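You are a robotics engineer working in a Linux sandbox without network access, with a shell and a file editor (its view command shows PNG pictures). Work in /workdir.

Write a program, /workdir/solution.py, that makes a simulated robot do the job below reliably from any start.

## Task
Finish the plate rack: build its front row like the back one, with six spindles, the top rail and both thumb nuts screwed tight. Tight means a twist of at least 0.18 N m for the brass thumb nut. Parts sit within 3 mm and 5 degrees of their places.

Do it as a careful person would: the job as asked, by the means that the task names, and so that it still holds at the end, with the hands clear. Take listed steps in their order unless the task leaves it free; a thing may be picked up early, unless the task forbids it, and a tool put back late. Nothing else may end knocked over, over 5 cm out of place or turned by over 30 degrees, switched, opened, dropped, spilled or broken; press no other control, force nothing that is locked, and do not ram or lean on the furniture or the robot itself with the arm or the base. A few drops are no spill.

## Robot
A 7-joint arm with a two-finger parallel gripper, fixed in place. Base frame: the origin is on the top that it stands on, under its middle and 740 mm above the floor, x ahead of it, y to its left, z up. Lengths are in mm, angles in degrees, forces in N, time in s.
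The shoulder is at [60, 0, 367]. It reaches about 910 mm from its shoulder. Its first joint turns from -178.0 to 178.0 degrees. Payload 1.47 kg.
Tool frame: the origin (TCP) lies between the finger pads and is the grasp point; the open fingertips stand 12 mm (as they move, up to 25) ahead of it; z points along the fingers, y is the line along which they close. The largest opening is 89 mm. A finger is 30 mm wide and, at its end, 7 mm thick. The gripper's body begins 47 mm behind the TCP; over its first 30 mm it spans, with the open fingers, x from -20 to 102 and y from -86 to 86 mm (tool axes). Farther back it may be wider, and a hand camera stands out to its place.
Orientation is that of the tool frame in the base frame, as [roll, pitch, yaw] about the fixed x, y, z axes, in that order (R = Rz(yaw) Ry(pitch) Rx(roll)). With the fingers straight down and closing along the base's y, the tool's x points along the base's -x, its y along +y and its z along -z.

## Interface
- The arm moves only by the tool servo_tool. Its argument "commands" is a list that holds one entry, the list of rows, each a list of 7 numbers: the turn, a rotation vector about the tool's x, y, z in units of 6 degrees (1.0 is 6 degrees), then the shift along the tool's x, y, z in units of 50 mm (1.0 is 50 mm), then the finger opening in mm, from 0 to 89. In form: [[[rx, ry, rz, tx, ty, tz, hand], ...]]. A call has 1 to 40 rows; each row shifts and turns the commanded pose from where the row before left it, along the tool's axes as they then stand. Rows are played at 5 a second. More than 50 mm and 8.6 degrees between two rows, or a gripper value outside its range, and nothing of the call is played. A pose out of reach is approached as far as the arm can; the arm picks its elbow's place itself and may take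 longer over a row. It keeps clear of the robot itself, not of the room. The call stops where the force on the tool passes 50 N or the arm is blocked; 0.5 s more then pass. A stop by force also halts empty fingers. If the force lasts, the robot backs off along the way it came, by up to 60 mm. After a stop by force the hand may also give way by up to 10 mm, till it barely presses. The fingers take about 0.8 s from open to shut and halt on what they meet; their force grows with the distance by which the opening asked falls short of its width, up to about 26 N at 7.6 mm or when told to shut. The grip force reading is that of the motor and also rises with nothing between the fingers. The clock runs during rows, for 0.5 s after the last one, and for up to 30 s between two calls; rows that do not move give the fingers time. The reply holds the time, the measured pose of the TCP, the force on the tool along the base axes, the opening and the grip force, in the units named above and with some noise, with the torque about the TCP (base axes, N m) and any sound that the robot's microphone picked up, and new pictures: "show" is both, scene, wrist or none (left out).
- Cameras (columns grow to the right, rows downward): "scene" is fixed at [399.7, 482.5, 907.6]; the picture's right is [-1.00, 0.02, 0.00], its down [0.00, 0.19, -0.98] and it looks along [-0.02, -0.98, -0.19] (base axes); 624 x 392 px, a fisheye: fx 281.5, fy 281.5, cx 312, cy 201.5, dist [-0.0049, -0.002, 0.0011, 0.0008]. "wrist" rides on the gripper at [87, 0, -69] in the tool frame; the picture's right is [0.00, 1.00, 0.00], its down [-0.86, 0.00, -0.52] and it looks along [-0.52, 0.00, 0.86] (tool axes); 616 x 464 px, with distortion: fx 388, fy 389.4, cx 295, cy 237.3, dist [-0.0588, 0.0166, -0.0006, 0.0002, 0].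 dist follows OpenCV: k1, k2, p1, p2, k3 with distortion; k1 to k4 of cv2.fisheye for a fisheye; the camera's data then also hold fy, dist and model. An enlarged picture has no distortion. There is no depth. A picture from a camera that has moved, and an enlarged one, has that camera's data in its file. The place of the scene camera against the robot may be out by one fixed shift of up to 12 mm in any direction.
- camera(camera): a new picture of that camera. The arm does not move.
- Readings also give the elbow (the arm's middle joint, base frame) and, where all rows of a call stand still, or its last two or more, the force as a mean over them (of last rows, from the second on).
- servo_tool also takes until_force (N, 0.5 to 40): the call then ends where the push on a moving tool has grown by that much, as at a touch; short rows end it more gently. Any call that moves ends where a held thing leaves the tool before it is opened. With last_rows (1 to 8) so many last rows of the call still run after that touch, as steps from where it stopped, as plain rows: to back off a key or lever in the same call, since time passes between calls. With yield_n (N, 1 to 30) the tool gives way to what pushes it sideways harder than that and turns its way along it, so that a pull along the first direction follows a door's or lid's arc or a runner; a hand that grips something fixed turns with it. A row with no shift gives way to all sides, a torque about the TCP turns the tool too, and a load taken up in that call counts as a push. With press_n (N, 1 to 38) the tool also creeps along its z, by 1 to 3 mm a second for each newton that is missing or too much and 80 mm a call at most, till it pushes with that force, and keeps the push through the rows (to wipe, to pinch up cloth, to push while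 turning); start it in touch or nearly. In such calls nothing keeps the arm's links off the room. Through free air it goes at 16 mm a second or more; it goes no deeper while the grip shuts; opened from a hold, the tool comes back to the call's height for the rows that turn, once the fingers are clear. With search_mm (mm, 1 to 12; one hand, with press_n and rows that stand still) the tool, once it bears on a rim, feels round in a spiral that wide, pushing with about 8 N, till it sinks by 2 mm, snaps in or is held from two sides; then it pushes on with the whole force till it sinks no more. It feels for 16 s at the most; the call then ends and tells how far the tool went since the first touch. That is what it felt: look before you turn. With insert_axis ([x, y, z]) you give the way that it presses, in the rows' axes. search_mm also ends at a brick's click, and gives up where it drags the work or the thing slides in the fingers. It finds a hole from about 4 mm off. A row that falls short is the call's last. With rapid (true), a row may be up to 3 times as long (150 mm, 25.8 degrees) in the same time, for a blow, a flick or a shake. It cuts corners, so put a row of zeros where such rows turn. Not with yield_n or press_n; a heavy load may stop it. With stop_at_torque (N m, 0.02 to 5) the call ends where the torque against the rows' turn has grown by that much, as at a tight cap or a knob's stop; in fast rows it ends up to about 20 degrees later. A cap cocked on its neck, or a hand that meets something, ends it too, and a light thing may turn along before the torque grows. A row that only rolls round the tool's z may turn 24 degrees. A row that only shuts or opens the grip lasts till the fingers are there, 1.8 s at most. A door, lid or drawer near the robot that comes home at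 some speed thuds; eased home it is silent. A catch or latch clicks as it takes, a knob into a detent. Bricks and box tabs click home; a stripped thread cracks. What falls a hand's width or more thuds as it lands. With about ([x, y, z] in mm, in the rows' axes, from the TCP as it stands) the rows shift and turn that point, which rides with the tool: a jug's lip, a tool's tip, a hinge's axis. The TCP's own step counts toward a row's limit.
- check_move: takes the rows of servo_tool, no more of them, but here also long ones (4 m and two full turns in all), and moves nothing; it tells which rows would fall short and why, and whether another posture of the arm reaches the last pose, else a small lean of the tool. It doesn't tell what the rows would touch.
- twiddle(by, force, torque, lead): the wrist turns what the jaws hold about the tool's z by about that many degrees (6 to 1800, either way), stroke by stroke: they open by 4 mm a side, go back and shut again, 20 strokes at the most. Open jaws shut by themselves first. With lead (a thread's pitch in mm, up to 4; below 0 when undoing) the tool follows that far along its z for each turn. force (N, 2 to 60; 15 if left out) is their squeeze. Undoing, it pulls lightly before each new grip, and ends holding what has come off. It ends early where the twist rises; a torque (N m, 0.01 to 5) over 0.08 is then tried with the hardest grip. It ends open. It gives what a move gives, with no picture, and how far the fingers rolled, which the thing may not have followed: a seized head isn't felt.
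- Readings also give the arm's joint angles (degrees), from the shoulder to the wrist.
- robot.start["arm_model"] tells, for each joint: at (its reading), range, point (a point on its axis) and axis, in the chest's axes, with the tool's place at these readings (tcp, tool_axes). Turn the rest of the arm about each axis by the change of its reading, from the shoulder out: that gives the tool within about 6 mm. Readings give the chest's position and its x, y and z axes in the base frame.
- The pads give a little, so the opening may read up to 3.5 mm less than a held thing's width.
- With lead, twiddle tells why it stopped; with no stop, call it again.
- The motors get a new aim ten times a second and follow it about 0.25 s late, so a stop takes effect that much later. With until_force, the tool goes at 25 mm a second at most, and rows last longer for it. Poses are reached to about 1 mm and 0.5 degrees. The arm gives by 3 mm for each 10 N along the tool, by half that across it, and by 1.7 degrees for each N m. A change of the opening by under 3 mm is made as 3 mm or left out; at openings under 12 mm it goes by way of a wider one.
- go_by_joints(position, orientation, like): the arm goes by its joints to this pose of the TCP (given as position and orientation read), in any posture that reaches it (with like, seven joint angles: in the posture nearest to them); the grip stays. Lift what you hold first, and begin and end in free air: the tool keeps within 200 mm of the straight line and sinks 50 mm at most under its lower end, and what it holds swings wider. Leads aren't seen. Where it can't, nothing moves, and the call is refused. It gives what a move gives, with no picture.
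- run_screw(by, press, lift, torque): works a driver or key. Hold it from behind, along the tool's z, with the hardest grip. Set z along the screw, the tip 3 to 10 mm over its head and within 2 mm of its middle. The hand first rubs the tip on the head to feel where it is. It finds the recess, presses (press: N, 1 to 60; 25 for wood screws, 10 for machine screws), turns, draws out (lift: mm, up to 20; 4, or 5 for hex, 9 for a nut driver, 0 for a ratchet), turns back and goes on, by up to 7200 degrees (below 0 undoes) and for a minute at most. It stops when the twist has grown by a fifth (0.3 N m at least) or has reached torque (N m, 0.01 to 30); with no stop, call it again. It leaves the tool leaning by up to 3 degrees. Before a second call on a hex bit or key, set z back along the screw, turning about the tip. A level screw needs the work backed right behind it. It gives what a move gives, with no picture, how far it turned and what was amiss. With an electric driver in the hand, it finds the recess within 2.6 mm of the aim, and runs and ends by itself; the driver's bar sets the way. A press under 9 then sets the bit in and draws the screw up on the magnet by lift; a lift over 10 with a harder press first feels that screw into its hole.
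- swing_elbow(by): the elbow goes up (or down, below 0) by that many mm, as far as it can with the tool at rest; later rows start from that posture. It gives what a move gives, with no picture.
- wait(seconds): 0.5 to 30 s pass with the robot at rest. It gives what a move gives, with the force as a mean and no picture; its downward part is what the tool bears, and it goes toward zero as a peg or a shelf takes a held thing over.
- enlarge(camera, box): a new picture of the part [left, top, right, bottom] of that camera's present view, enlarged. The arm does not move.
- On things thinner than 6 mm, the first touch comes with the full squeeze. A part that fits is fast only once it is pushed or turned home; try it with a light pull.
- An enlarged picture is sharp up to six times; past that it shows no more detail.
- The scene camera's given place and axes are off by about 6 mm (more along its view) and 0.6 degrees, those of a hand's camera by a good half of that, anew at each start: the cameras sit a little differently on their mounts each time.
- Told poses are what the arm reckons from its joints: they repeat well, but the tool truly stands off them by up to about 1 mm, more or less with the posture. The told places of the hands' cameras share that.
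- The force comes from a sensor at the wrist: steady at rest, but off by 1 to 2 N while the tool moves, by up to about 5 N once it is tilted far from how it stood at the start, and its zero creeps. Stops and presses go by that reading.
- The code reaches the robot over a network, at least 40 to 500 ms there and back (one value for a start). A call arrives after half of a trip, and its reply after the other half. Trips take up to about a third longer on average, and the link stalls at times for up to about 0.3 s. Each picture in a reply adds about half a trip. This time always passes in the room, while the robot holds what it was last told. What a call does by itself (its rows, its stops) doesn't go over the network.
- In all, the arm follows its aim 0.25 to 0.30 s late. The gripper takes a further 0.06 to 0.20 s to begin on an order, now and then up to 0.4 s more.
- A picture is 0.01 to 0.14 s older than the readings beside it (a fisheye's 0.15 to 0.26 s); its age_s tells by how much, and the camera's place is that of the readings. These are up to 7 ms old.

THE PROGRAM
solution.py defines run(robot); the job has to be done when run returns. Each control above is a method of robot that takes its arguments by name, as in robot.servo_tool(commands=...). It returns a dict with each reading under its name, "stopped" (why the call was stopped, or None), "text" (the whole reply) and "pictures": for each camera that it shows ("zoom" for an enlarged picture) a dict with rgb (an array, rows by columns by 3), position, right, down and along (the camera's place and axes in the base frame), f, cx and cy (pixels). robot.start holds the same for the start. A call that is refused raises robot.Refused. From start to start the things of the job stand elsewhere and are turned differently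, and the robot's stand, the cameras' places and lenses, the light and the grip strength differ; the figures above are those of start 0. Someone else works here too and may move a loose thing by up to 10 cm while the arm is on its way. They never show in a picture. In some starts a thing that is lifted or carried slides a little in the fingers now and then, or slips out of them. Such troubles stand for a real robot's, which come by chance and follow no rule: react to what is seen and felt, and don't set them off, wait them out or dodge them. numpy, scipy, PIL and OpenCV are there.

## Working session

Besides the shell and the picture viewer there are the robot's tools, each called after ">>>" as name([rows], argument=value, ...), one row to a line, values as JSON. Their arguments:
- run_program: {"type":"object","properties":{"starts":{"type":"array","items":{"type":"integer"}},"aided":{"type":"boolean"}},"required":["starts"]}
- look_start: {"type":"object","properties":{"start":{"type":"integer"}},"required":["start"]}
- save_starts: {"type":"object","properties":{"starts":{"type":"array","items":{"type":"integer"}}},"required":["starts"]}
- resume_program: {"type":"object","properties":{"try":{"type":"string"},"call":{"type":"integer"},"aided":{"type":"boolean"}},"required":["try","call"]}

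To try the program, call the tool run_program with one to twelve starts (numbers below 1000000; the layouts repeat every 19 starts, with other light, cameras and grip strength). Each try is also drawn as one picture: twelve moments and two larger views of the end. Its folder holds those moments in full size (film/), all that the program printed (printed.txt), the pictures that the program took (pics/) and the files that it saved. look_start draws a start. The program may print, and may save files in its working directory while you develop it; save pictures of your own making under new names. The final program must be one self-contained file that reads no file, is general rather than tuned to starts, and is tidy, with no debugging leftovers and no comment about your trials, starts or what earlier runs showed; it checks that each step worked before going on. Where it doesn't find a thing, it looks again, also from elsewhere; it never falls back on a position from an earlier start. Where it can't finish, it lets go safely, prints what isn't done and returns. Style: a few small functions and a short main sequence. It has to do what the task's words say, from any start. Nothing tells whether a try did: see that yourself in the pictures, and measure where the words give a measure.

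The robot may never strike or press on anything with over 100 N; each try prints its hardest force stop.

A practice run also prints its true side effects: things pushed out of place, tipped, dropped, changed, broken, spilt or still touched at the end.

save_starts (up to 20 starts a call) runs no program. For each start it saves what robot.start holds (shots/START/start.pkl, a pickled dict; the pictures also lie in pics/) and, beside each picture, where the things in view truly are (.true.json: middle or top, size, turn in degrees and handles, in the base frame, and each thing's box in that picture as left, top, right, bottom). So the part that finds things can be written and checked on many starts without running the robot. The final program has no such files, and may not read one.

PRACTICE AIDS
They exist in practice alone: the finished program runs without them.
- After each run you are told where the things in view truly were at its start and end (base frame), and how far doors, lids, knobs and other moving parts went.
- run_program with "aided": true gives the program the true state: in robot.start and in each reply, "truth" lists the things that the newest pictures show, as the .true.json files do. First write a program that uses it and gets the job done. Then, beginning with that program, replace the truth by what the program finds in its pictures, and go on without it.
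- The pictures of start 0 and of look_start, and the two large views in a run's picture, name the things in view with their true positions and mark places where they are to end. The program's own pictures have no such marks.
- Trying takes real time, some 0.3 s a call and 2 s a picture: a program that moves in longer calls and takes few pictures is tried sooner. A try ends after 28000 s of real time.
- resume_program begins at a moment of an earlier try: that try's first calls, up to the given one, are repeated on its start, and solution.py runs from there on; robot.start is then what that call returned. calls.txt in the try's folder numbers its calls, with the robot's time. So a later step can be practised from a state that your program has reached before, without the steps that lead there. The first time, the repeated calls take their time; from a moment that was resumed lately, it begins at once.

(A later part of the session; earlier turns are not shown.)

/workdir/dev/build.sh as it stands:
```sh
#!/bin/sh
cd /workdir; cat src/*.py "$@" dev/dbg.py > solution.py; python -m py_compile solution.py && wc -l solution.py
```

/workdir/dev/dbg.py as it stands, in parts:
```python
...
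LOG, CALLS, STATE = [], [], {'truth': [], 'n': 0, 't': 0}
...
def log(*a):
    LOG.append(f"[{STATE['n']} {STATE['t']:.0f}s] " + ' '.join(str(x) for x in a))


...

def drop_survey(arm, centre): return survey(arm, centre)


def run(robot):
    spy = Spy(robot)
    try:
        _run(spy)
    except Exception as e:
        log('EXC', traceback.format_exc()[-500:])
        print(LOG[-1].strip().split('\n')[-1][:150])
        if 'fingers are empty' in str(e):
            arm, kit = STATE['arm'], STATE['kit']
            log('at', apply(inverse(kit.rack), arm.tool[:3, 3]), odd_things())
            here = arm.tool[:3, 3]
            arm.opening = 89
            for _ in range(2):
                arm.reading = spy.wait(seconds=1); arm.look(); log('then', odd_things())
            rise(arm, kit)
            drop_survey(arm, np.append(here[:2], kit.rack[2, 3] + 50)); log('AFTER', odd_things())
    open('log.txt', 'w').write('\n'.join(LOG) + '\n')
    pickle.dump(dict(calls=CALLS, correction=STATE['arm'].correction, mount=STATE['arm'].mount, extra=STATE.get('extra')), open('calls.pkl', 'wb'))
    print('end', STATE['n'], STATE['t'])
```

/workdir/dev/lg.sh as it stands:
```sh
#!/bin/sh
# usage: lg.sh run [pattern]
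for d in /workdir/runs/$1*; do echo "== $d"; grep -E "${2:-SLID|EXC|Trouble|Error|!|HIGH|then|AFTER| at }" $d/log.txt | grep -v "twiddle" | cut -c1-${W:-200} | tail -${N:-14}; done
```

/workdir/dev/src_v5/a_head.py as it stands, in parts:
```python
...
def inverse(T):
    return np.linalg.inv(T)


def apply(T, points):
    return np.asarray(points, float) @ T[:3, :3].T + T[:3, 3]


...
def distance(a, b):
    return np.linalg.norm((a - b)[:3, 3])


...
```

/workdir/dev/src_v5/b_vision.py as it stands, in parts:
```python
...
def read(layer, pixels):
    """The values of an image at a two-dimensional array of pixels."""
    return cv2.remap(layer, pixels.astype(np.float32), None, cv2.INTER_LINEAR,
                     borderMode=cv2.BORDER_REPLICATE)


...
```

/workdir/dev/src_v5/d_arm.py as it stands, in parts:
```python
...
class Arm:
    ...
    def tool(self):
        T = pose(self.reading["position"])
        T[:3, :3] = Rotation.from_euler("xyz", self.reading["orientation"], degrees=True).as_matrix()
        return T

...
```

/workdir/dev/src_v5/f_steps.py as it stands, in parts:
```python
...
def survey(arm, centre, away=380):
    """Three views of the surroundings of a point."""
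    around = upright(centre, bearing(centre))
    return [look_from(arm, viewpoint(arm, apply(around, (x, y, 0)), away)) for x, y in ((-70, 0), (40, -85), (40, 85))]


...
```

>>> run_program(starts=[46,47,53,33,3,11], aided=true)

```text
start 46: the program ran to its end; ended at 1081 s after 450 calls; force stops 0; side effects: none; picture: runs/030_start46/film.png
truly, at the start (base frame, mm): plate rack middle [350.0, 112.0, 111.0], turned -89.0 degrees; maple spindle middle [272.0, 351.0, 100.0], turned -89.0 degrees; maple spindle middle [342.0, 352.0, 100.0], turned -89.0 degrees; maple spindle middle [412.0, 353.0, 100.0], turned -89.0 degrees; maple spindle middle [279.0, -129.0, 100.0], turned -89.0 degrees; maple spindle middle [349.0, -128.0, 100.0], turned -89.0 degrees; maple spindle middle [419.0, -127.0, 100.0], turned -89.0 degrees; walnut top rail middle [195.0, 109.0, 33.0], turned -89.0 degrees; brass thumb nut middle [182.0, 330.0, 22.0], turned -5.0 degrees; brass thumb nut middle [204.0, -131.0, 22.0], turned -89.0 degrees; cup hinge middle [520.0, 485.0, 22.0], turned -94.0 degrees; cup hinge middle [570.0, 483.0, 22.0], turned -88.0 degrees; plate rack kit board middle [315.0, 111.0, 19.0], turned -89.0 degrees; cup hinge middle [621.0, 487.0, 22.0], turned -87.0 degrees; cup hinge middle [517.0, 558.0, 22.0], turned -92.0 degrees; cup hinge middle [569.0, 562.0, 22.0], turned -89.0 degrees
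truly, at the end (base frame, mm): plate rack middle [349.0, 111.0, 111.0], turned -89.0 degrees; maple spindle middle [288.0, 173.0, 104.0], turned -103.0 degrees; maple spindle middle [289.0, 131.0, 104.0], turned 169.0 degrees; maple spindle middle [288.0, 215.0, 104.0], turned -88.0 degrees; maple spindle middle [290.0, 47.0, 104.0], turned -29.0 degrees; maple spindle middle [290.0, 89.0, 104.0], turned -29.0 degrees; maple spindle middle [291.0, 5.0, 104.0], turned -29.0 degrees; walnut top rail middle [290.0, 110.0, 183.0], turned -89.0 degrees; brass thumb nut middle [287.0, 257.0, 200.0], turned -58.0 degrees; brass thumb nut middle [292.0, -37.0, 200.0], turned -94.0 degrees; plate rack kit board middle [315.0, 111.0, 19.0], turned -89.0 degrees
Trouble: the fingers are empty.
The front row is built and both thumb nuts are tight.
end 450 1080.1

start 47: the program ran to its end; ended at 976 s after 440 calls; force stops 0; side effects: none; picture: runs/030_start47/film.png
truly, at the start (base frame, mm): plate rack middle [430.0, -377.0, 111.0], turned -177.0 degrees; maple spindle middle [666.0, -291.0, 100.0], turned -177.0 degrees; maple spindle middle [670.0, -361.0, 100.0], turned -177.0 degrees; maple spindle middle [673.0, -431.0, 100.0], turned -177.0 degrees; maple spindle middle [187.0, -313.0, 100.0], turned -177.0 degrees; maple spindle middle [190.0, -383.0, 100.0], turned -177.0 degrees; maple spindle middle [193.0, -452.0, 100.0], turned -177.0 degrees; walnut top rail middle [423.0, -222.0, 33.0], turned -177.0 degrees; brass thumb nut middle [660.0, -202.0, 22.0], turned 35.0 degrees; brass thumb nut middle [183.0, -238.0, 22.0], turned -177.0 degrees; plate rack kit board middle [428.0, -342.0, 19.0], turned -177.0 degrees
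truly, at the end (base frame, mm): plate rack middle [430.0, -376.0, 111.0], turned -178.0 degrees; maple spindle middle [490.0, -314.0, 104.0], turned 168.0 degrees; maple spindle middle [449.0, -315.0, 104.0], turned 153.0 degrees; maple spindle middle [532.0, -312.0, 104.0], turned -72.0 degrees; maple spindle middle [365.0, -319.0, 104.0], turned -147.0 degrees; maple spindle middle [406.0, -317.0, 104.0], turned -147.0 degrees; maple spindle middle [323.0, -321.0, 104.0], turned -147.0 degrees; walnut top rail middle [428.0, -317.0, 183.0], turned -177.0 degrees; brass thumb nut middle [574.0, -310.0, 200.0], turned -42.0 degrees; brass thumb nut middle [281.0, -323.0, 200.0], turned -150.0 degrees; plate rack kit board middle [428.0, -342.0, 19.0], turned -177.0 degrees
Trouble: the fingers are empty.
The front row is built and both thumb nuts are tight.
end 440 976.1

start 53: the program ran to its end; ended at 856 s after 359 calls; force stops 0; side effects: none; picture: runs/030_start53/film.png
truly, at the start (base frame, mm): plate rack middle [585.0, 88.0, 231.0], turned 87.0 degrees; maple spindle middle [646.0, -156.0, 220.0], turned 87.0 degrees; maple spindle middle [576.0, -152.0, 220.0], turned 87.0 degrees; maple spindle middle [506.0, -148.0, 220.0], turned 87.0 degrees; maple spindle middle [674.0, 323.0, 220.0], turned 87.0 degrees; maple spindle middle [604.0, 327.0, 220.0], turned 87.0 degrees; maple spindle middle [534.0, 331.0, 220.0], turned 87.0 degrees; walnut top rail middle [740.0, 79.0, 153.0], turned 87.0 degrees; brass thumb nut middle [721.0, -161.0, 142.0], turned 87.0 degrees; brass thumb nut middle [749.0, 319.0, 142.0], turned 87.0 degrees
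truly, at the end (base frame, mm): plate rack middle [585.0, 88.0, 231.0], turned 87.0 degrees; maple spindle middle [642.0, 22.0, 224.0], turned 131.0 degrees; maple spindle middle [644.0, 64.0, 224.0], turned 131.0 degrees; maple spindle middle [639.0, -20.0, 224.0], turned 71.0 degrees; maple spindle middle [649.0, 147.0, 224.0], turned 86.0 degrees; maple spindle middle [647.0, 105.0, 224.0], turned 86.0 degrees; maple spindle middle [652.0, 189.0, 224.0], turned 71.0 degrees; walnut top rail middle [645.0, 85.0, 303.0], turned 87.0 degrees; brass thumb nut middle [636.0, -62.0, 320.0], turned 74.0 degrees; brass thumb nut middle [654.0, 231.0, 320.0], turned 94.0 degrees; plate rack kit board middle [620.0, 86.0, 139.0], turned 87.0 degrees
The front row is built and both thumb nuts are tight.
end 359 855.9

start 33: the program ran to its end; ended at 1017 s after 351 calls; force stops 0; side effects: none; picture: runs/030_start33/film.png
truly, at the start (base frame, mm): plate rack middle [467.0, -317.0, 111.0], turned -179.0 degrees; maple spindle middle [707.0, -240.0, 100.0], turned -179.0 degrees; maple spindle middle [707.0, -310.0, 100.0], turned -179.0 degrees; maple spindle middle [708.0, -379.0, 100.0], turned -179.0 degrees; maple spindle middle [227.0, -245.0, 100.0], turned -179.0 degrees; walnut top rail middle [466.0, -162.0, 33.0], turned -179.0 degrees; brass thumb nut middle [724.0, -155.0, 22.0], turned -76.0 degrees; brass thumb nut middle [226.0, -170.0, 22.0], turned -179.0 degrees; plate rack kit board middle [467.0, -282.0, 19.0], turned -179.0 degrees
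truly, at the end (base frame, mm): plate rack middle [467.0, -315.0, 111.0], turned -180.0 degrees; maple spindle middle [529.0, -254.0, 104.0], turned 150.0 degrees; maple spindle middle [487.0, -255.0, 104.0], turned 153.0 degrees; maple spindle middle [571.0, -254.0, 104.0], turned -90.0 degrees; maple spindle middle [403.0, -255.0, 104.0], turned -165.0 degrees; maple spindle middle [445.0, -255.0, 104.0], turned -165.0 degrees; maple spindle middle [361.0, -255.0, 104.0], turned -165.0 degrees; walnut top rail middle [466.0, -255.0, 183.0], turned -180.0 degrees; brass thumb nut middle [613.0, -254.0, 200.0], turned -102.0 degrees; brass thumb nut middle [319.0, -255.0, 200.0], turned -170.0 degrees; plate rack kit board middle [467.0, -282.0, 19.0], turned -179.0 degrees
The front row is built and both thumb nuts are tight.
end 351 1015.9

start 3: the program ran to its end; ended at 902 s after 374 calls; force stops 0; side effects: none; picture: runs/030_start3/film.png
truly, at the start (base frame, mm): plate rack middle [350.0, 427.0, 111.0], turned -93.0 degrees; maple spindle middle [289.0, 670.0, 100.0], turned -93.0 degrees; maple spindle middle [359.0, 667.0, 100.0], turned -93.0 degrees; maple spindle middle [428.0, 663.0, 100.0], turned -93.0 degrees; maple spindle middle [262.0, 191.0, 100.0], turned -93.0 degrees; maple spindle middle [332.0, 187.0, 100.0], turned -93.0 degrees; maple spindle middle [402.0, 183.0, 100.0], turned -93.0 degrees; walnut top rail middle [196.0, 435.0, 33.0], turned -93.0 degrees; brass thumb nut middle [214.0, 674.0, 22.0], turned -93.0 degrees; brass thumb nut middle [188.0, 195.0, 22.0], turned -93.0 degrees
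truly, at the end (base frame, mm): plate rack middle [350.0, 427.0, 111.0], turned -93.0 degrees; maple spindle middle [294.0, 493.0, 104.0], turned -125.0 degrees; maple spindle middle [291.0, 451.0, 104.0], turned -138.0 degrees; maple spindle middle [296.0, 535.0, 104.0], turned -123.0 degrees; maple spindle middle [287.0, 367.0, 104.0], turned -85.0 degrees; maple spindle middle [289.0, 409.0, 104.0], turned -93.0 degrees; maple spindle middle [284.0, 325.0, 104.0], turned -81.0 degrees; walnut top rail middle [290.0, 430.0, 183.0], turned -93.0 degrees; brass thumb nut middle [299.0, 577.0, 200.0], turned -129.0 degrees; brass thumb nut middle [282.0, 284.0, 200.0], turned -84.0 degrees; plate rack kit board middle [316.0, 429.0, 19.0], turned -93.0 degrees
The front row is built and both thumb nuts are tight.
end 374 901.5

start 11: the program ran to its end; ended at 860 s after 395 calls; force stops 0; side effects: none; picture: runs/030_start11/film.png
truly, at the start (base frame, mm): plate rack middle [427.0, -369.0, 111.0], turned 178.0 degrees; maple spindle middle [664.0, -275.0, 100.0], turned -178.0 degrees; maple spindle middle [667.0, -345.0, 100.0], turned -178.0 degrees; maple spindle middle [669.0, -415.0, 100.0], turned -178.0 degrees; maple spindle middle [184.0, -291.0, 100.0], turned -178.0 degrees; maple spindle middle [187.0, -361.0, 100.0], turned -178.0 degrees; maple spindle middle [189.0, -431.0, 100.0], turned -178.0 degrees; walnut top rail middle [422.0, -203.0, 33.0], turned -178.0 degrees; brass thumb nut middle [662.0, -200.0, 22.0], turned -178.0 degrees; brass thumb nut middle [182.0, -216.0, 22.0], turned -178.0 degrees
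truly, at the end (base frame, mm): plate rack middle [428.0, -367.0, 111.0], turned 178.0 degrees; maple spindle middle [534.0, -310.0, 104.0], turned 164.0 degrees; maple spindle middle [492.0, -309.0, 104.0], turned 163.0 degrees; maple spindle middle [450.0, -308.0, 104.0], turned 149.0 degrees; maple spindle middle [366.0, -306.0, 104.0], turned -151.0 degrees; maple spindle middle [408.0, -307.0, 104.0], turned -151.0 degrees; maple spindle middle [325.0, -304.0, 104.0], turned -152.0 degrees; walnut top rail middle [429.0, -307.0, 183.0], turned 179.0 degrees; brass thumb nut middle [576.0, -312.0, 200.0], turned 159.0 degrees; brass thumb nut middle [282.0, -303.0, 200.0], turned -152.0 degrees; plate rack kit board middle [426.0, -323.0, 19.0], turned -178.0 degrees
The front row is built and both thumb nuts are tight.
end 395 859.2
```

```bash
cd /workdir && N=30 W=260 dev/lg.sh 030 "SLID|EXC|TROUBLE|Error|!|HIGH|search|fallen|regrasp|felt|touched"
```

```text
== /workdir/runs/030_start11
== /workdir/runs/030_start3
== /workdir/runs/030_start33
[56 100s] SLID 1 [ 0.  -0.  -3.6] [67. 70. 71.] [ 1.4 -0.5 -3.2] true-seen [ 1.5 -1.1  2.4] tilt 0
[64 114s] felt 1.9
[67 116s] felt spindle [64. 67. 64.] 2.0 [ 0.5 -0.1  0.1] true-seen [0.6 0.5 1. ] tilt 0
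== /workdir/runs/030_start46
[48 85s] SLID 1 [ -0.    0.  -10.8] [50. 74. 74.] [  1.7   0.1 -11.1] true-seen [ -0.1  -0.5 -25.1] tilt 0
[53 92s]   ! servo_tool ['play', 'move', 'carry_spindle'] stopped in row 4: the held thing left the tool; the commanded pose is now the measured one {} [347.7, 269.3, 217.7] 0.0 
[53 92s] TROUBLE the fingers are empty [-157.    1.  204.] [('spindle', [-212.0, 1.0, 97.0], -9, 21), ('rail', [-0.0, -155.0, 19.0], 0, 0), ('nut', [-221.0, -164.0, 8.0], 84, 0), ('nut', [240.0, -151.0, 8.0], 0, 0)]
[69 116s] search spindle [-158.    1.    0.] 4 [[-212.0, 1.0, 97.0], [-212.0, 1.0, 97.0], [-211.0, 1.0, 99.0], [-210.0, 1.0, 101.0]]
[85 142s] fallen spindle 0.64 0.22 tilt 20.7 true-seen [ 0.1  0.3 -1. ] tilt 21
[86 148s] regrasp options 1324 1055
[87 148s] regrasp 0.2 0.2 0.2 leans [-15, -36] tip at [ -8.7  -0.  147.8] rest [-240.4   -3.4   -0.1] 0 [ 9. 87. 12.]
[117 214s] search spindle [-240.   -3.    0.] 4 [[-239.0, -8.0, 87.0], [-239.0, -8.0, 87.0], [-239.0, -8.0, 98.0], [-289.0, -69.0, -35.0]]
[133 240s] fallen spindle 0.59 0.19 tilt 3.3 true-seen [ 0.4 -0.  -1.3] tilt 3
== /workdir/runs/030_start47
[297 399s]   ! servo_tool ['play', 'move', 'put_on_top'] stopped in row 9: the held thing left the tool; the commanded pose is now the measured one {'heard': 'thud'} [642.1, -245.3, 259.0] 0.0 
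[297 399s] TROUBLE the fingers are empty [-217. -122.  245.] [('rail', [-0.0, -60.0, 169.0], 0, 0), ('nut', [-280.0, -98.0, 12.0], -166, 49), ('nut', [241.0, -150.0, 8.0], 0, 0)]
[317 425s] search thumb nut [-217. -122.    0.] 4 [[-279.0, -97.0, 9.0], [-278.0, -97.0, 17.0], [-279.0, -97.0, 2.0], [-278.0, -97.0, 25.0]]
[331 444s] fallen thumb nut 0.92 0.39 tilt 47.5 true-seen [ 0.5  0.3 -0.1] tilt 49
[332 449s] regrasp options 4 12
[333 449s] regrasp 6.1 4.3 4.0 leans [15, -18] tip at [-1.6 -0.   8. ] rest [-202.1 -150.     1.9] 15 [ -7.  69. -18.]
[362 506s] search thumb nut [-202. -150.    0.] 4 [[-204.0, -150.0, 9.0], [-204.0, -150.0, 17.0], [-202.0, -150.0, 2.0], [-205.0, -150.0, 25.0]]
[376 526s] fallen thumb nut 0.82 0.84 tilt 1.6 true-seen [ 0.1  0.2 -0.7] tilt 0
== /workdir/runs/030_start53
[214 270s] felt 1.6
[217 272s] felt spindle [68. 65. 68.] 4.0 [ 0.1  0.2 -0.9] true-seen [-0.5  0.8  0.6] tilt 1
```

View /workdir/runs/030_start46/film.png

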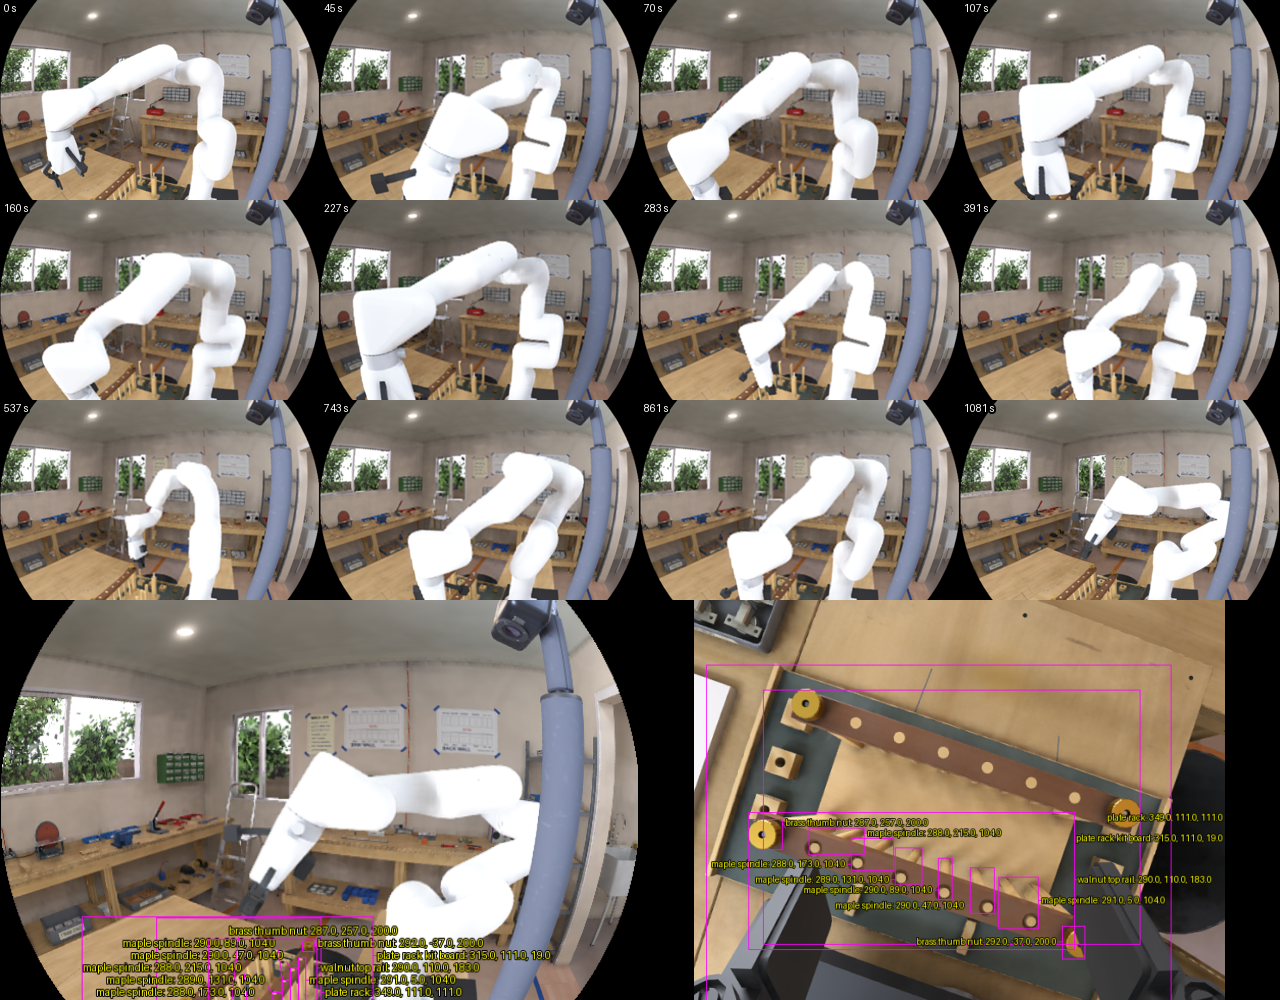

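```bash
cd /workdir && cat > dev/exp_drop.py <<'E'


class Arm(Arm):
    """practice only: lets parts fall at random moments of their carry"""
    def __init__(s, robot):
        super().__init__(robot)
        s.rng = np.random.default_rng(int(abs(robot.start['pictures']['wrist']['f'] * 1e4)) + SEED)
        s.takes, s.countdown, s.was = {}, None, None
        s.plan = {Spindle: set(s.rng.choice(6, N_SPINDLE, replace=False)), Rail: {0} if s.rng.uniform() < P_RAIL else set(), Nut: set(s.rng.choice(3, N_NUT, replace=False))}

    def play(s, poses, **options):
        import sys
        f, who = sys._getframe(1), []
        while f: who.append(f.f_code.co_name); f = f.f_back
        if s.load and s.was is not s.origin and 'set_right' not in who:
            s.was = s.origin
            n = s.takes[s.load] = s.takes.get(s.load, -1) + 1
            s.countdown = s.rng.uniform(10, {Spindle: 330, Rail: 260, Nut: 330}[s.load]) if n in s.plan[s.load] else None
        if s.load and s.countdown is not None and not options and 'set_down' not in who:
            gone = np.cumsum([distance(a, b) for a, b in zip([s.aim, *poses], poses)])
            k = int(np.searchsorted(gone, s.countdown))
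            s.countdown -= gone[-1]
            if k < len(poses):
                s.countdown = None
                if k: super().play(poses[:k])
                kind = s.load
                s.opening = kind.size[1] + 4
                rest = poses[k:k + 3] + [poses[min(k + 2, len(poses) - 1)]] * 3
                super().play(rest)
                log('DROP', kind.name, apply(inverse(STATE['kit'].rack), s.tool[:3, 3]).round())
                s.opening = 0
                return super().play([s.aim] * 2 + poses[k + 3:])
        return super().play(poses, **options)


SEED, N_SPINDLE, P_RAIL, N_NUT = 0, 1, 0.5, 2
E
python - <<'E'
import re
s=open('/workdir/dev/dbg.py').read()
a=s.index("        if 'fingers are empty' in str(e):"); b=s.index("    open('log.txt'")
s=s[:a]+s[b:]
s=s.replace("def drop_survey(arm, centre): return survey(arm, centre)\n\n\n","")
open('/workdir/dev/dbg.py','w').write(s)
E
dev/build.sh dev/exp_drop.py
```

```text
1677 solution.py
```

>>> run_program(starts=[100,101,102,103,104,107,108,110], aided=true)

```text
start 100: the program ran to its end; ended at 1256 s after 744 calls; force stops 0; side effects: none; picture: runs/031_start100/film.png
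truly, at the start (base frame, mm): plate rack middle [401.0, -331.0, 111.0], turned 180.0 degrees; maple spindle middle [641.0, -257.0, 100.0], turned 180.0 degrees; maple spindle middle [641.0, -327.0, 100.0], turned 180.0 degrees; maple spindle middle [641.0, -397.0, 100.0], turned 180.0 degrees; maple spindle middle [161.0, -255.0, 100.0], turned 180.0 degrees; maple spindle middle [161.0, -325.0, 100.0], turned 180.0 degrees; maple spindle middle [161.0, -395.0, 100.0], turned 180.0 degrees; walnut top rail middle [401.0, -176.0, 33.0], turned 180.0 degrees; brass thumb nut middle [641.0, -182.0, 22.0], turned 180.0 degrees; brass thumb nut middle [161.0, -180.0, 22.0], turned 180.0 degrees; plate rack kit board middle [401.0, -296.0, 19.0], turned 180.0 degrees
truly, at the end (base frame, mm): plate rack middle [401.0, -331.0, 111.0], turned 180.0 degrees; maple spindle middle [464.0, -271.0, 104.0], turned 166.0 degrees; maple spindle middle [422.0, -270.0, 104.0], turned 166.0 degrees; maple spindle middle [506.0, -271.0, 104.0], turned 165.0 degrees; maple spindle middle [338.0, -270.0, 104.0], turned -165.0 degrees; maple spindle middle [380.0, -270.0, 104.0], turned -154.0 degrees; maple spindle middle [296.0, -270.0, 104.0], turned -150.0 degrees; walnut top rail middle [401.0, -271.0, 183.0], turned 180.0 degrees; brass thumb nut middle [548.0, -271.0, 200.0], turned 160.0 degrees; brass thumb nut middle [124.0, -149.0, 22.0], turned -120.0 degrees
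Trouble: the spindle does not sit in its place.
Trouble: the fingers are empty.
Trouble: the fingers are empty.
Trouble: the thumb nut is out of reach.
Trouble: the thumb nut is out of reach.
Trouble: the thumb nut is out of reach.
Trouble: the thumb nut is out of reach.
Trouble: the thumb nut is out of reach.
Stopped, because 6 attempts failed. Not done: putting on the second nut, tightening the second nut.
end 744 1256.4

start 101: the program ran to its end; ended at 3709 s after 2478 calls; force stops 0; side effects: none; picture: runs/031_start101/film.png
truly, at the start (base frame, mm): plate rack middle [351.0, 406.0, 111.0], turned -90.0 degrees; maple spindle middle [277.0, 646.0, 100.0], turned -90.0 degrees; maple spindle middle [347.0, 646.0, 100.0], turned -90.0 degrees; maple spindle middle [417.0, 646.0, 100.0], turned -90.0 degrees; maple spindle middle [274.0, 166.0, 100.0], turned -90.0 degrees; maple spindle middle [344.0, 166.0, 100.0], turned -90.0 degrees; maple spindle middle [414.0, 166.0, 100.0], turned -90.0 degrees; walnut top rail middle [196.0, 407.0, 33.0], turned -90.0 degrees; brass thumb nut middle [202.0, 647.0, 22.0], turned -90.0 degrees; brass thumb nut middle [199.0, 167.0, 22.0], turned -90.0 degrees; plate rack kit board middle [316.0, 406.0, 19.0], turned -90.0 degrees
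truly, at the end (base frame, mm): plate rack middle [351.0, 406.0, 111.0], turned -90.0 degrees; maple spindle middle [291.0, 469.0, 104.0], turned -121.0 degrees; maple spindle middle [291.0, 427.0, 104.0], turned -120.0 degrees; maple spindle middle [291.0, 511.0, 104.0], turned -105.0 degrees; maple spindle middle [290.0, 343.0, 104.0], turned 96.0 degrees; maple spindle middle [290.0, 385.0, 104.0], turned -75.0 degrees; maple spindle middle [290.0, 301.0, 104.0], turned -76.0 degrees; walnut top rail middle [248.0, 430.0, 28.0], turned -92.0 degrees; brass thumb nut middle [202.0, 646.0, 22.0], turned -90.0 degrees; brass thumb nut middle [199.0, 167.0, 22.0], turned -90.0 degrees; plate rack kit board middle [316.0, 406.0, 19.0], turned -90.0 degrees
Trouble: the fingers are empty.
Trouble: the fingers are empty.
Trouble: the top rail was not found.
Trouble: the top rail was not found.
Trouble: the top rail was not found.
Trouble: the top rail was not found.
Trouble: the top rail was not found.
Stopped, because 6 attempts failed. Not done: the top rail, putting on the first nut, tightening the first nut, putting on the second nut, tightening the second nut.
end 2478 3709.0

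start 102: the program ran to its end; ended at 2621 s after 1695 calls; force stops 0; side effects: none; picture: runs/031_start102/film.png
truly, at the start (base frame, mm): plate rack middle [360.0, 366.0, 111.0], turned -87.0 degrees; maple spindle middle [273.0, 601.0, 100.0], turned -87.0 degrees; maple spindle middle [342.0, 605.0, 100.0], turned -87.0 degrees; maple spindle middle [412.0, 609.0, 100.0], turned -87.0 degrees; maple spindle middle [297.0, 122.0, 100.0], turned -87.0 degrees; maple spindle middle [367.0, 126.0, 100.0], turned -87.0 degrees; maple spindle middle [437.0, 129.0, 100.0], turned -87.0 degrees; walnut top rail middle [205.0, 358.0, 33.0], turned -87.0 degrees; brass thumb nut middle [198.0, 598.0, 22.0], turned -87.0 degrees; brass thumb nut middle [222.0, 118.0, 22.0], turned -87.0 degrees; plate rack kit board middle [325.0, 364.0, 19.0], turned -87.0 degrees
truly, at the end (base frame, mm): plate rack middle [360.0, 366.0, 111.0], turned -87.0 degrees; maple spindle middle [296.0, 425.0, 104.0], turned -117.0 degrees; maple spindle middle [299.0, 384.0, 104.0], turned -100.0 degrees; maple spindle middle [294.0, 467.0, 104.0], turned -102.0 degrees; maple spindle middle [305.0, 258.0, 104.0], turned 75.0 degrees; maple spindle middle [301.0, 342.0, 104.0], turned -53.0 degrees; maple spindle middle [303.0, 300.0, 104.0], turned -57.0 degrees; walnut top rail middle [226.0, 383.0, 36.0], turned -76.0 degrees; brass thumb nut middle [198.0, 598.0, 22.0], turned -87.0 degrees; brass thumb nut middle [222.0, 118.0, 22.0], turned -87.0 degrees
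Trouble: the fingers are empty.
Trouble: the fingers are empty.
Trouble: the fingers are empty.
Trouble: the top rail is out of reach.
Trouble: the arm was stopped: stopped in row 8: the arm was blocked (arm near the robot's body); the commanded pose is now the measured one.
Trouble: the top rail is out of reach.
Trouble: the top rail is out of reach.
Trouble: the top rail is out of reach.
Stopped, because 6 attempts failed. Not done: the top rail, putting on the first nut, tightening the first nut, putting on the second nut, tightening the second nut.
end 1695 2621.1

start 103: the program ran to its end; ended at 680 s after 452 calls; force stops 0; side effects: none; picture: runs/031_start103/film.png
truly, at the start (base frame, mm): plate rack middle [350.0, 112.0, 111.0], turned -89.0 degrees; maple spindle middle [272.0, 351.0, 100.0], turned -89.0 degrees; maple spindle middle [342.0, 352.0, 100.0], turned -89.0 degrees; maple spindle middle [412.0, 353.0, 100.0], turned -89.0 degrees; maple spindle middle [279.0, -129.0, 100.0], turned -89.0 degrees; maple spindle middle [349.0, -128.0, 100.0], turned -89.0 degrees; walnut top rail middle [195.0, 109.0, 33.0], turned -89.0 degrees; brass thumb nut middle [182.0, 330.0, 22.0], turned -5.0 degrees; brass thumb nut middle [204.0, -131.0, 22.0], turned -89.0 degrees; plate rack kit board middle [315.0, 111.0, 19.0], turned -89.0 degrees; cup hinge middle [520.0, 485.0, 22.0], turned -94.0 degrees; cup hinge middle [570.0, 483.0, 22.0], turned -88.0 degrees
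truly, at the end (base frame, mm): plate rack middle [350.0, 112.0, 111.0], turned -89.0 degrees; maple spindle middle [289.0, 174.0, 104.0], turned -117.0 degrees; maple spindle middle [290.0, 132.0, 104.0], turned -104.0 degrees; maple spindle middle [289.0, 216.0, 104.0], turned -89.0 degrees; maple spindle middle [245.0, 21.0, 46.0], turned 102.0 degrees; maple spindle middle [291.0, 90.0, 104.0], turned -29.0 degrees; maple spindle middle [291.0, 48.0, 104.0], turned -44.0 degrees; walnut top rail middle [195.0, 109.0, 33.0], turned -89.0 degrees; brass thumb nut middle [182.0, 330.0, 22.0], turned -5.0 degrees; brass thumb nut middle [204.0, -131.0, 22.0], turned -89.0 degrees; plate rack kit board middle [315.0, 111.0, 19.0], turned -89.0 degrees
Trouble: the fingers are empty.
Trouble: the fallen spindle is out of reach.
Trouble: the fallen spindle is out of reach.
Trouble: the fallen spindle is out of reach.
Trouble: the fallen spindle is out of reach.
Trouble: the fallen spindle is out of reach.
Trouble: the fallen spindle is out of reach.
Trouble: the fallen spindle is out of reach.
Stopped, because 6 attempts failed. Not done: spindle 6, the top rail, putting on the first nut, tightening the first nut, putting on the second nut, tightening the second nut.
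end 452 680.3

start 104: the program ran to its end; ended at 1557 s after 769 calls; force stops 0; side effects: none; picture: runs/031_start104/film.png
truly, at the start (base frame, mm): plate rack middle [430.0, -377.0, 111.0], turned -177.0 degrees; maple spindle middle [666.0, -291.0, 100.0], turned -177.0 degrees; maple spindle middle [670.0, -361.0, 100.0], turned -177.0 degrees; maple spindle middle [673.0, -431.0, 100.0], turned -177.0 degrees; maple spindle middle [187.0, -313.0, 100.0], turned -177.0 degrees; maple spindle middle [190.0, -383.0, 100.0], turned -177.0 degrees; maple spindle middle [193.0, -452.0, 100.0], turned -177.0 degrees; walnut top rail middle [423.0, -222.0, 33.0], turned -177.0 degrees; brass thumb nut middle [660.0, -202.0, 22.0], turned 35.0 degrees; brass thumb nut middle [183.0, -238.0, 22.0], turned -177.0 degrees
truly, at the end (base frame, mm): plate rack middle [430.0, -376.0, 111.0], turned -178.0 degrees; maple spindle middle [490.0, -313.0, 104.0], turned 168.0 degrees; maple spindle middle [448.0, -315.0, 104.0], turned 152.0 degrees; maple spindle middle [532.0, -312.0, 104.0], turned -72.0 degrees; maple spindle middle [364.0, -319.0, 104.0], turned -15.0 degrees; maple spindle middle [406.0, -317.0, 104.0], turned -147.0 degrees; maple spindle middle [322.0, -321.0, 104.0], turned -147.0 degrees; walnut top rail middle [428.0, -316.0, 183.0], turned -177.0 degrees; brass thumb nut middle [574.0, -310.0, 200.0], turned 17.0 degrees; brass thumb nut middle [280.0, -322.0, 200.0], turned -75.0 degrees; plate rack kit board middle [428.0, -342.0, 19.0], turned -177.0 degrees
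Trouble: the fingers are empty.
Trouble: the fingers are empty.
Trouble: the fingers are empty.
Trouble: the fingers are empty.
The front row is built and both thumb nuts are tight.
end 769 1556.2

start 107: the program ran to its end; ended at 634 s after 456 calls; force stops 0; side effects: none; picture: runs/031_start107/film.png
truly, at the start (base frame, mm): plate rack middle [582.0, 87.0, 231.0], turned 87.0 degrees; maple spindle middle [644.0, -157.0, 220.0], turned 87.0 degrees; maple spindle middle [574.0, -153.0, 220.0], turned 87.0 degrees; maple spindle middle [504.0, -150.0, 220.0], turned 87.0 degrees; maple spindle middle [669.0, 322.0, 220.0], turned 87.0 degrees; maple spindle middle [599.0, 326.0, 220.0], turned 87.0 degrees; maple spindle middle [529.0, 330.0, 220.0], turned 87.0 degrees; walnut top rail middle [737.0, 79.0, 153.0], turned 87.0 degrees; brass thumb nut middle [710.0, -177.0, 142.0], turned 154.0 degrees; brass thumb nut middle [744.0, 319.0, 142.0], turned 87.0 degrees
truly, at the end (base frame, mm): plate rack middle [582.0, 87.0, 231.0], turned 87.0 degrees; maple spindle middle [638.0, 21.0, 224.0], turned 132.0 degrees; maple spindle middle [641.0, 63.0, 224.0], turned 132.0 degrees; maple spindle middle [636.0, -21.0, 224.0], turned 72.0 degrees; maple spindle middle [645.0, 147.0, 224.0], turned 82.0 degrees; maple spindle middle [643.0, 105.0, 224.0], turned 87.0 degrees; maple spindle middle [647.0, 188.0, 224.0], turned 72.0 degrees; walnut top rail middle [690.0, 76.0, 143.0], turned 87.0 degrees; brass thumb nut middle [744.0, 319.0, 142.0], turned 87.0 degrees; plate rack kit board middle [617.0, 85.0, 139.0], turned 87.0 degrees
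Trouble: the fingers are empty.
Trouble: the top rail is out of reach.
Trouble: the top rail is out of reach.
Trouble: the top rail is out of reach.
Trouble: the top rail is out of reach.
Trouble: the top rail is out of reach.
Stopped, because 6 attempts failed. Not done: the top rail, putting on the first nut, tightening the first nut, putting on the second nut, tightening the second nut.
end 456 634.1

start 108: the program ran to its end; ended at 1339 s after 641 calls; force stops 0; side effects: none; picture: runs/031_start108/film.png
truly, at the start (base frame, mm): plate rack middle [589.0, 2.0, 111.0], turned -134.0 degrees; maple spindle middle [701.0, 227.0, 100.0], turned -134.0 degrees; maple spindle middle [751.0, 179.0, 100.0], turned -134.0 degrees; maple spindle middle [802.0, 130.0, 100.0], turned -134.0 degrees; maple spindle middle [369.0, -120.0, 100.0], turned -134.0 degrees; maple spindle middle [419.0, -168.0, 100.0], turned -134.0 degrees; maple spindle middle [470.0, -217.0, 100.0], turned -134.0 degrees; walnut top rail middle [477.0, 109.0, 33.0], turned -134.0 degrees; brass thumb nut middle [629.0, 288.0, 22.0], turned 123.0 degrees; brass thumb nut middle [315.0, -68.0, 22.0], turned -134.0 degrees; plate rack kit board middle [564.0, 26.0, 19.0], turned -134.0 degrees
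truly, at the end (base frame, mm): plate rack middle [589.0, 2.0, 111.0], turned -134.0 degrees; maple spindle middle [589.0, 89.0, 104.0], turned -148.0 degrees; maple spindle middle [560.0, 59.0, 104.0], turned -164.0 degrees; maple spindle middle [618.0, 119.0, 104.0], turned -44.0 degrees; maple spindle middle [502.0, -2.0, 104.0], turned -69.0 degrees; maple spindle middle [531.0, 28.0, 104.0], turned -103.0 degrees; maple spindle middle [473.0, -32.0, 104.0], turned -104.0 degrees; walnut top rail middle [546.0, 44.0, 183.0], turned -134.0 degrees; brass thumb nut middle [647.0, 149.0, 200.0], turned 115.0 degrees; brass thumb nut middle [443.0, -63.0, 200.0], turned -31.0 degrees; plate rack kit board middle [564.0, 26.0, 19.0], turned -134.0 degrees
Trouble: the fingers are empty.
Trouble: the fingers are empty.
Trouble: the fingers are empty.
Trouble: the fingers are empty.
The front row is built and both thumb nuts are tight.
end 641 1338.5

start 110: the program ran to its end; ended at 640 s after 431 calls; force stops 0; side effects: none; picture: runs/031_start110/film.png
truly, at the start (base frame, mm): plate rack middle [585.0, 88.0, 231.0], turned 87.0 degrees; maple spindle middle [646.0, -156.0, 220.0], turned 87.0 degrees; maple spindle middle [576.0, -152.0, 220.0], turned 87.0 degrees; maple spindle middle [506.0, -148.0, 220.0], turned 87.0 degrees; maple spindle middle [674.0, 323.0, 220.0], turned 87.0 degrees; maple spindle middle [604.0, 327.0, 220.0], turned 87.0 degrees; maple spindle middle [534.0, 331.0, 220.0], turned 87.0 degrees; walnut top rail middle [740.0, 79.0, 153.0], turned 87.0 degrees; brass thumb nut middle [721.0, -161.0, 142.0], turned 87.0 degrees; brass thumb nut middle [749.0, 319.0, 142.0], turned 87.0 degrees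; plate rack kit board middle [620.0, 86.0, 139.0], turned 87.0 degrees
truly, at the end (base frame, mm): plate rack middle [585.0, 88.0, 231.0], turned 87.0 degrees; maple spindle middle [641.0, 21.0, 224.0], turned 131.0 degrees; maple spindle middle [644.0, 63.0, 224.0], turned 131.0 degrees; maple spindle middle [639.0, -21.0, 224.0], turned 71.0 degrees; maple spindle middle [649.0, 147.0, 224.0], turned 82.0 degrees; maple spindle middle [646.0, 105.0, 224.0], turned 87.0 degrees; maple spindle middle [651.0, 189.0, 224.0], turned 72.0 degrees; walnut top rail middle [708.0, 79.0, 151.0], turned 85.0 degrees; brass thumb nut middle [721.0, -161.0, 142.0], turned 87.0 degrees; brass thumb nut middle [749.0, 319.0, 142.0], turned 87.0 degrees; plate rack kit board middle [620.0, 86.0, 139.0], turned 87.0 degrees
Trouble: the fingers are empty.
Trouble: the top rail is out of reach.
Trouble: the top rail is out of reach.
Trouble: the top rail is out of reach.
Trouble: the top rail is out of reach.
Trouble: the top rail is out of reach.
Stopped, because 6 attempts failed. Not done: the top rail, putting on the first nut, tightening the first nut, putting on the second nut, tightening the second nut.
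end 431 639.4
```

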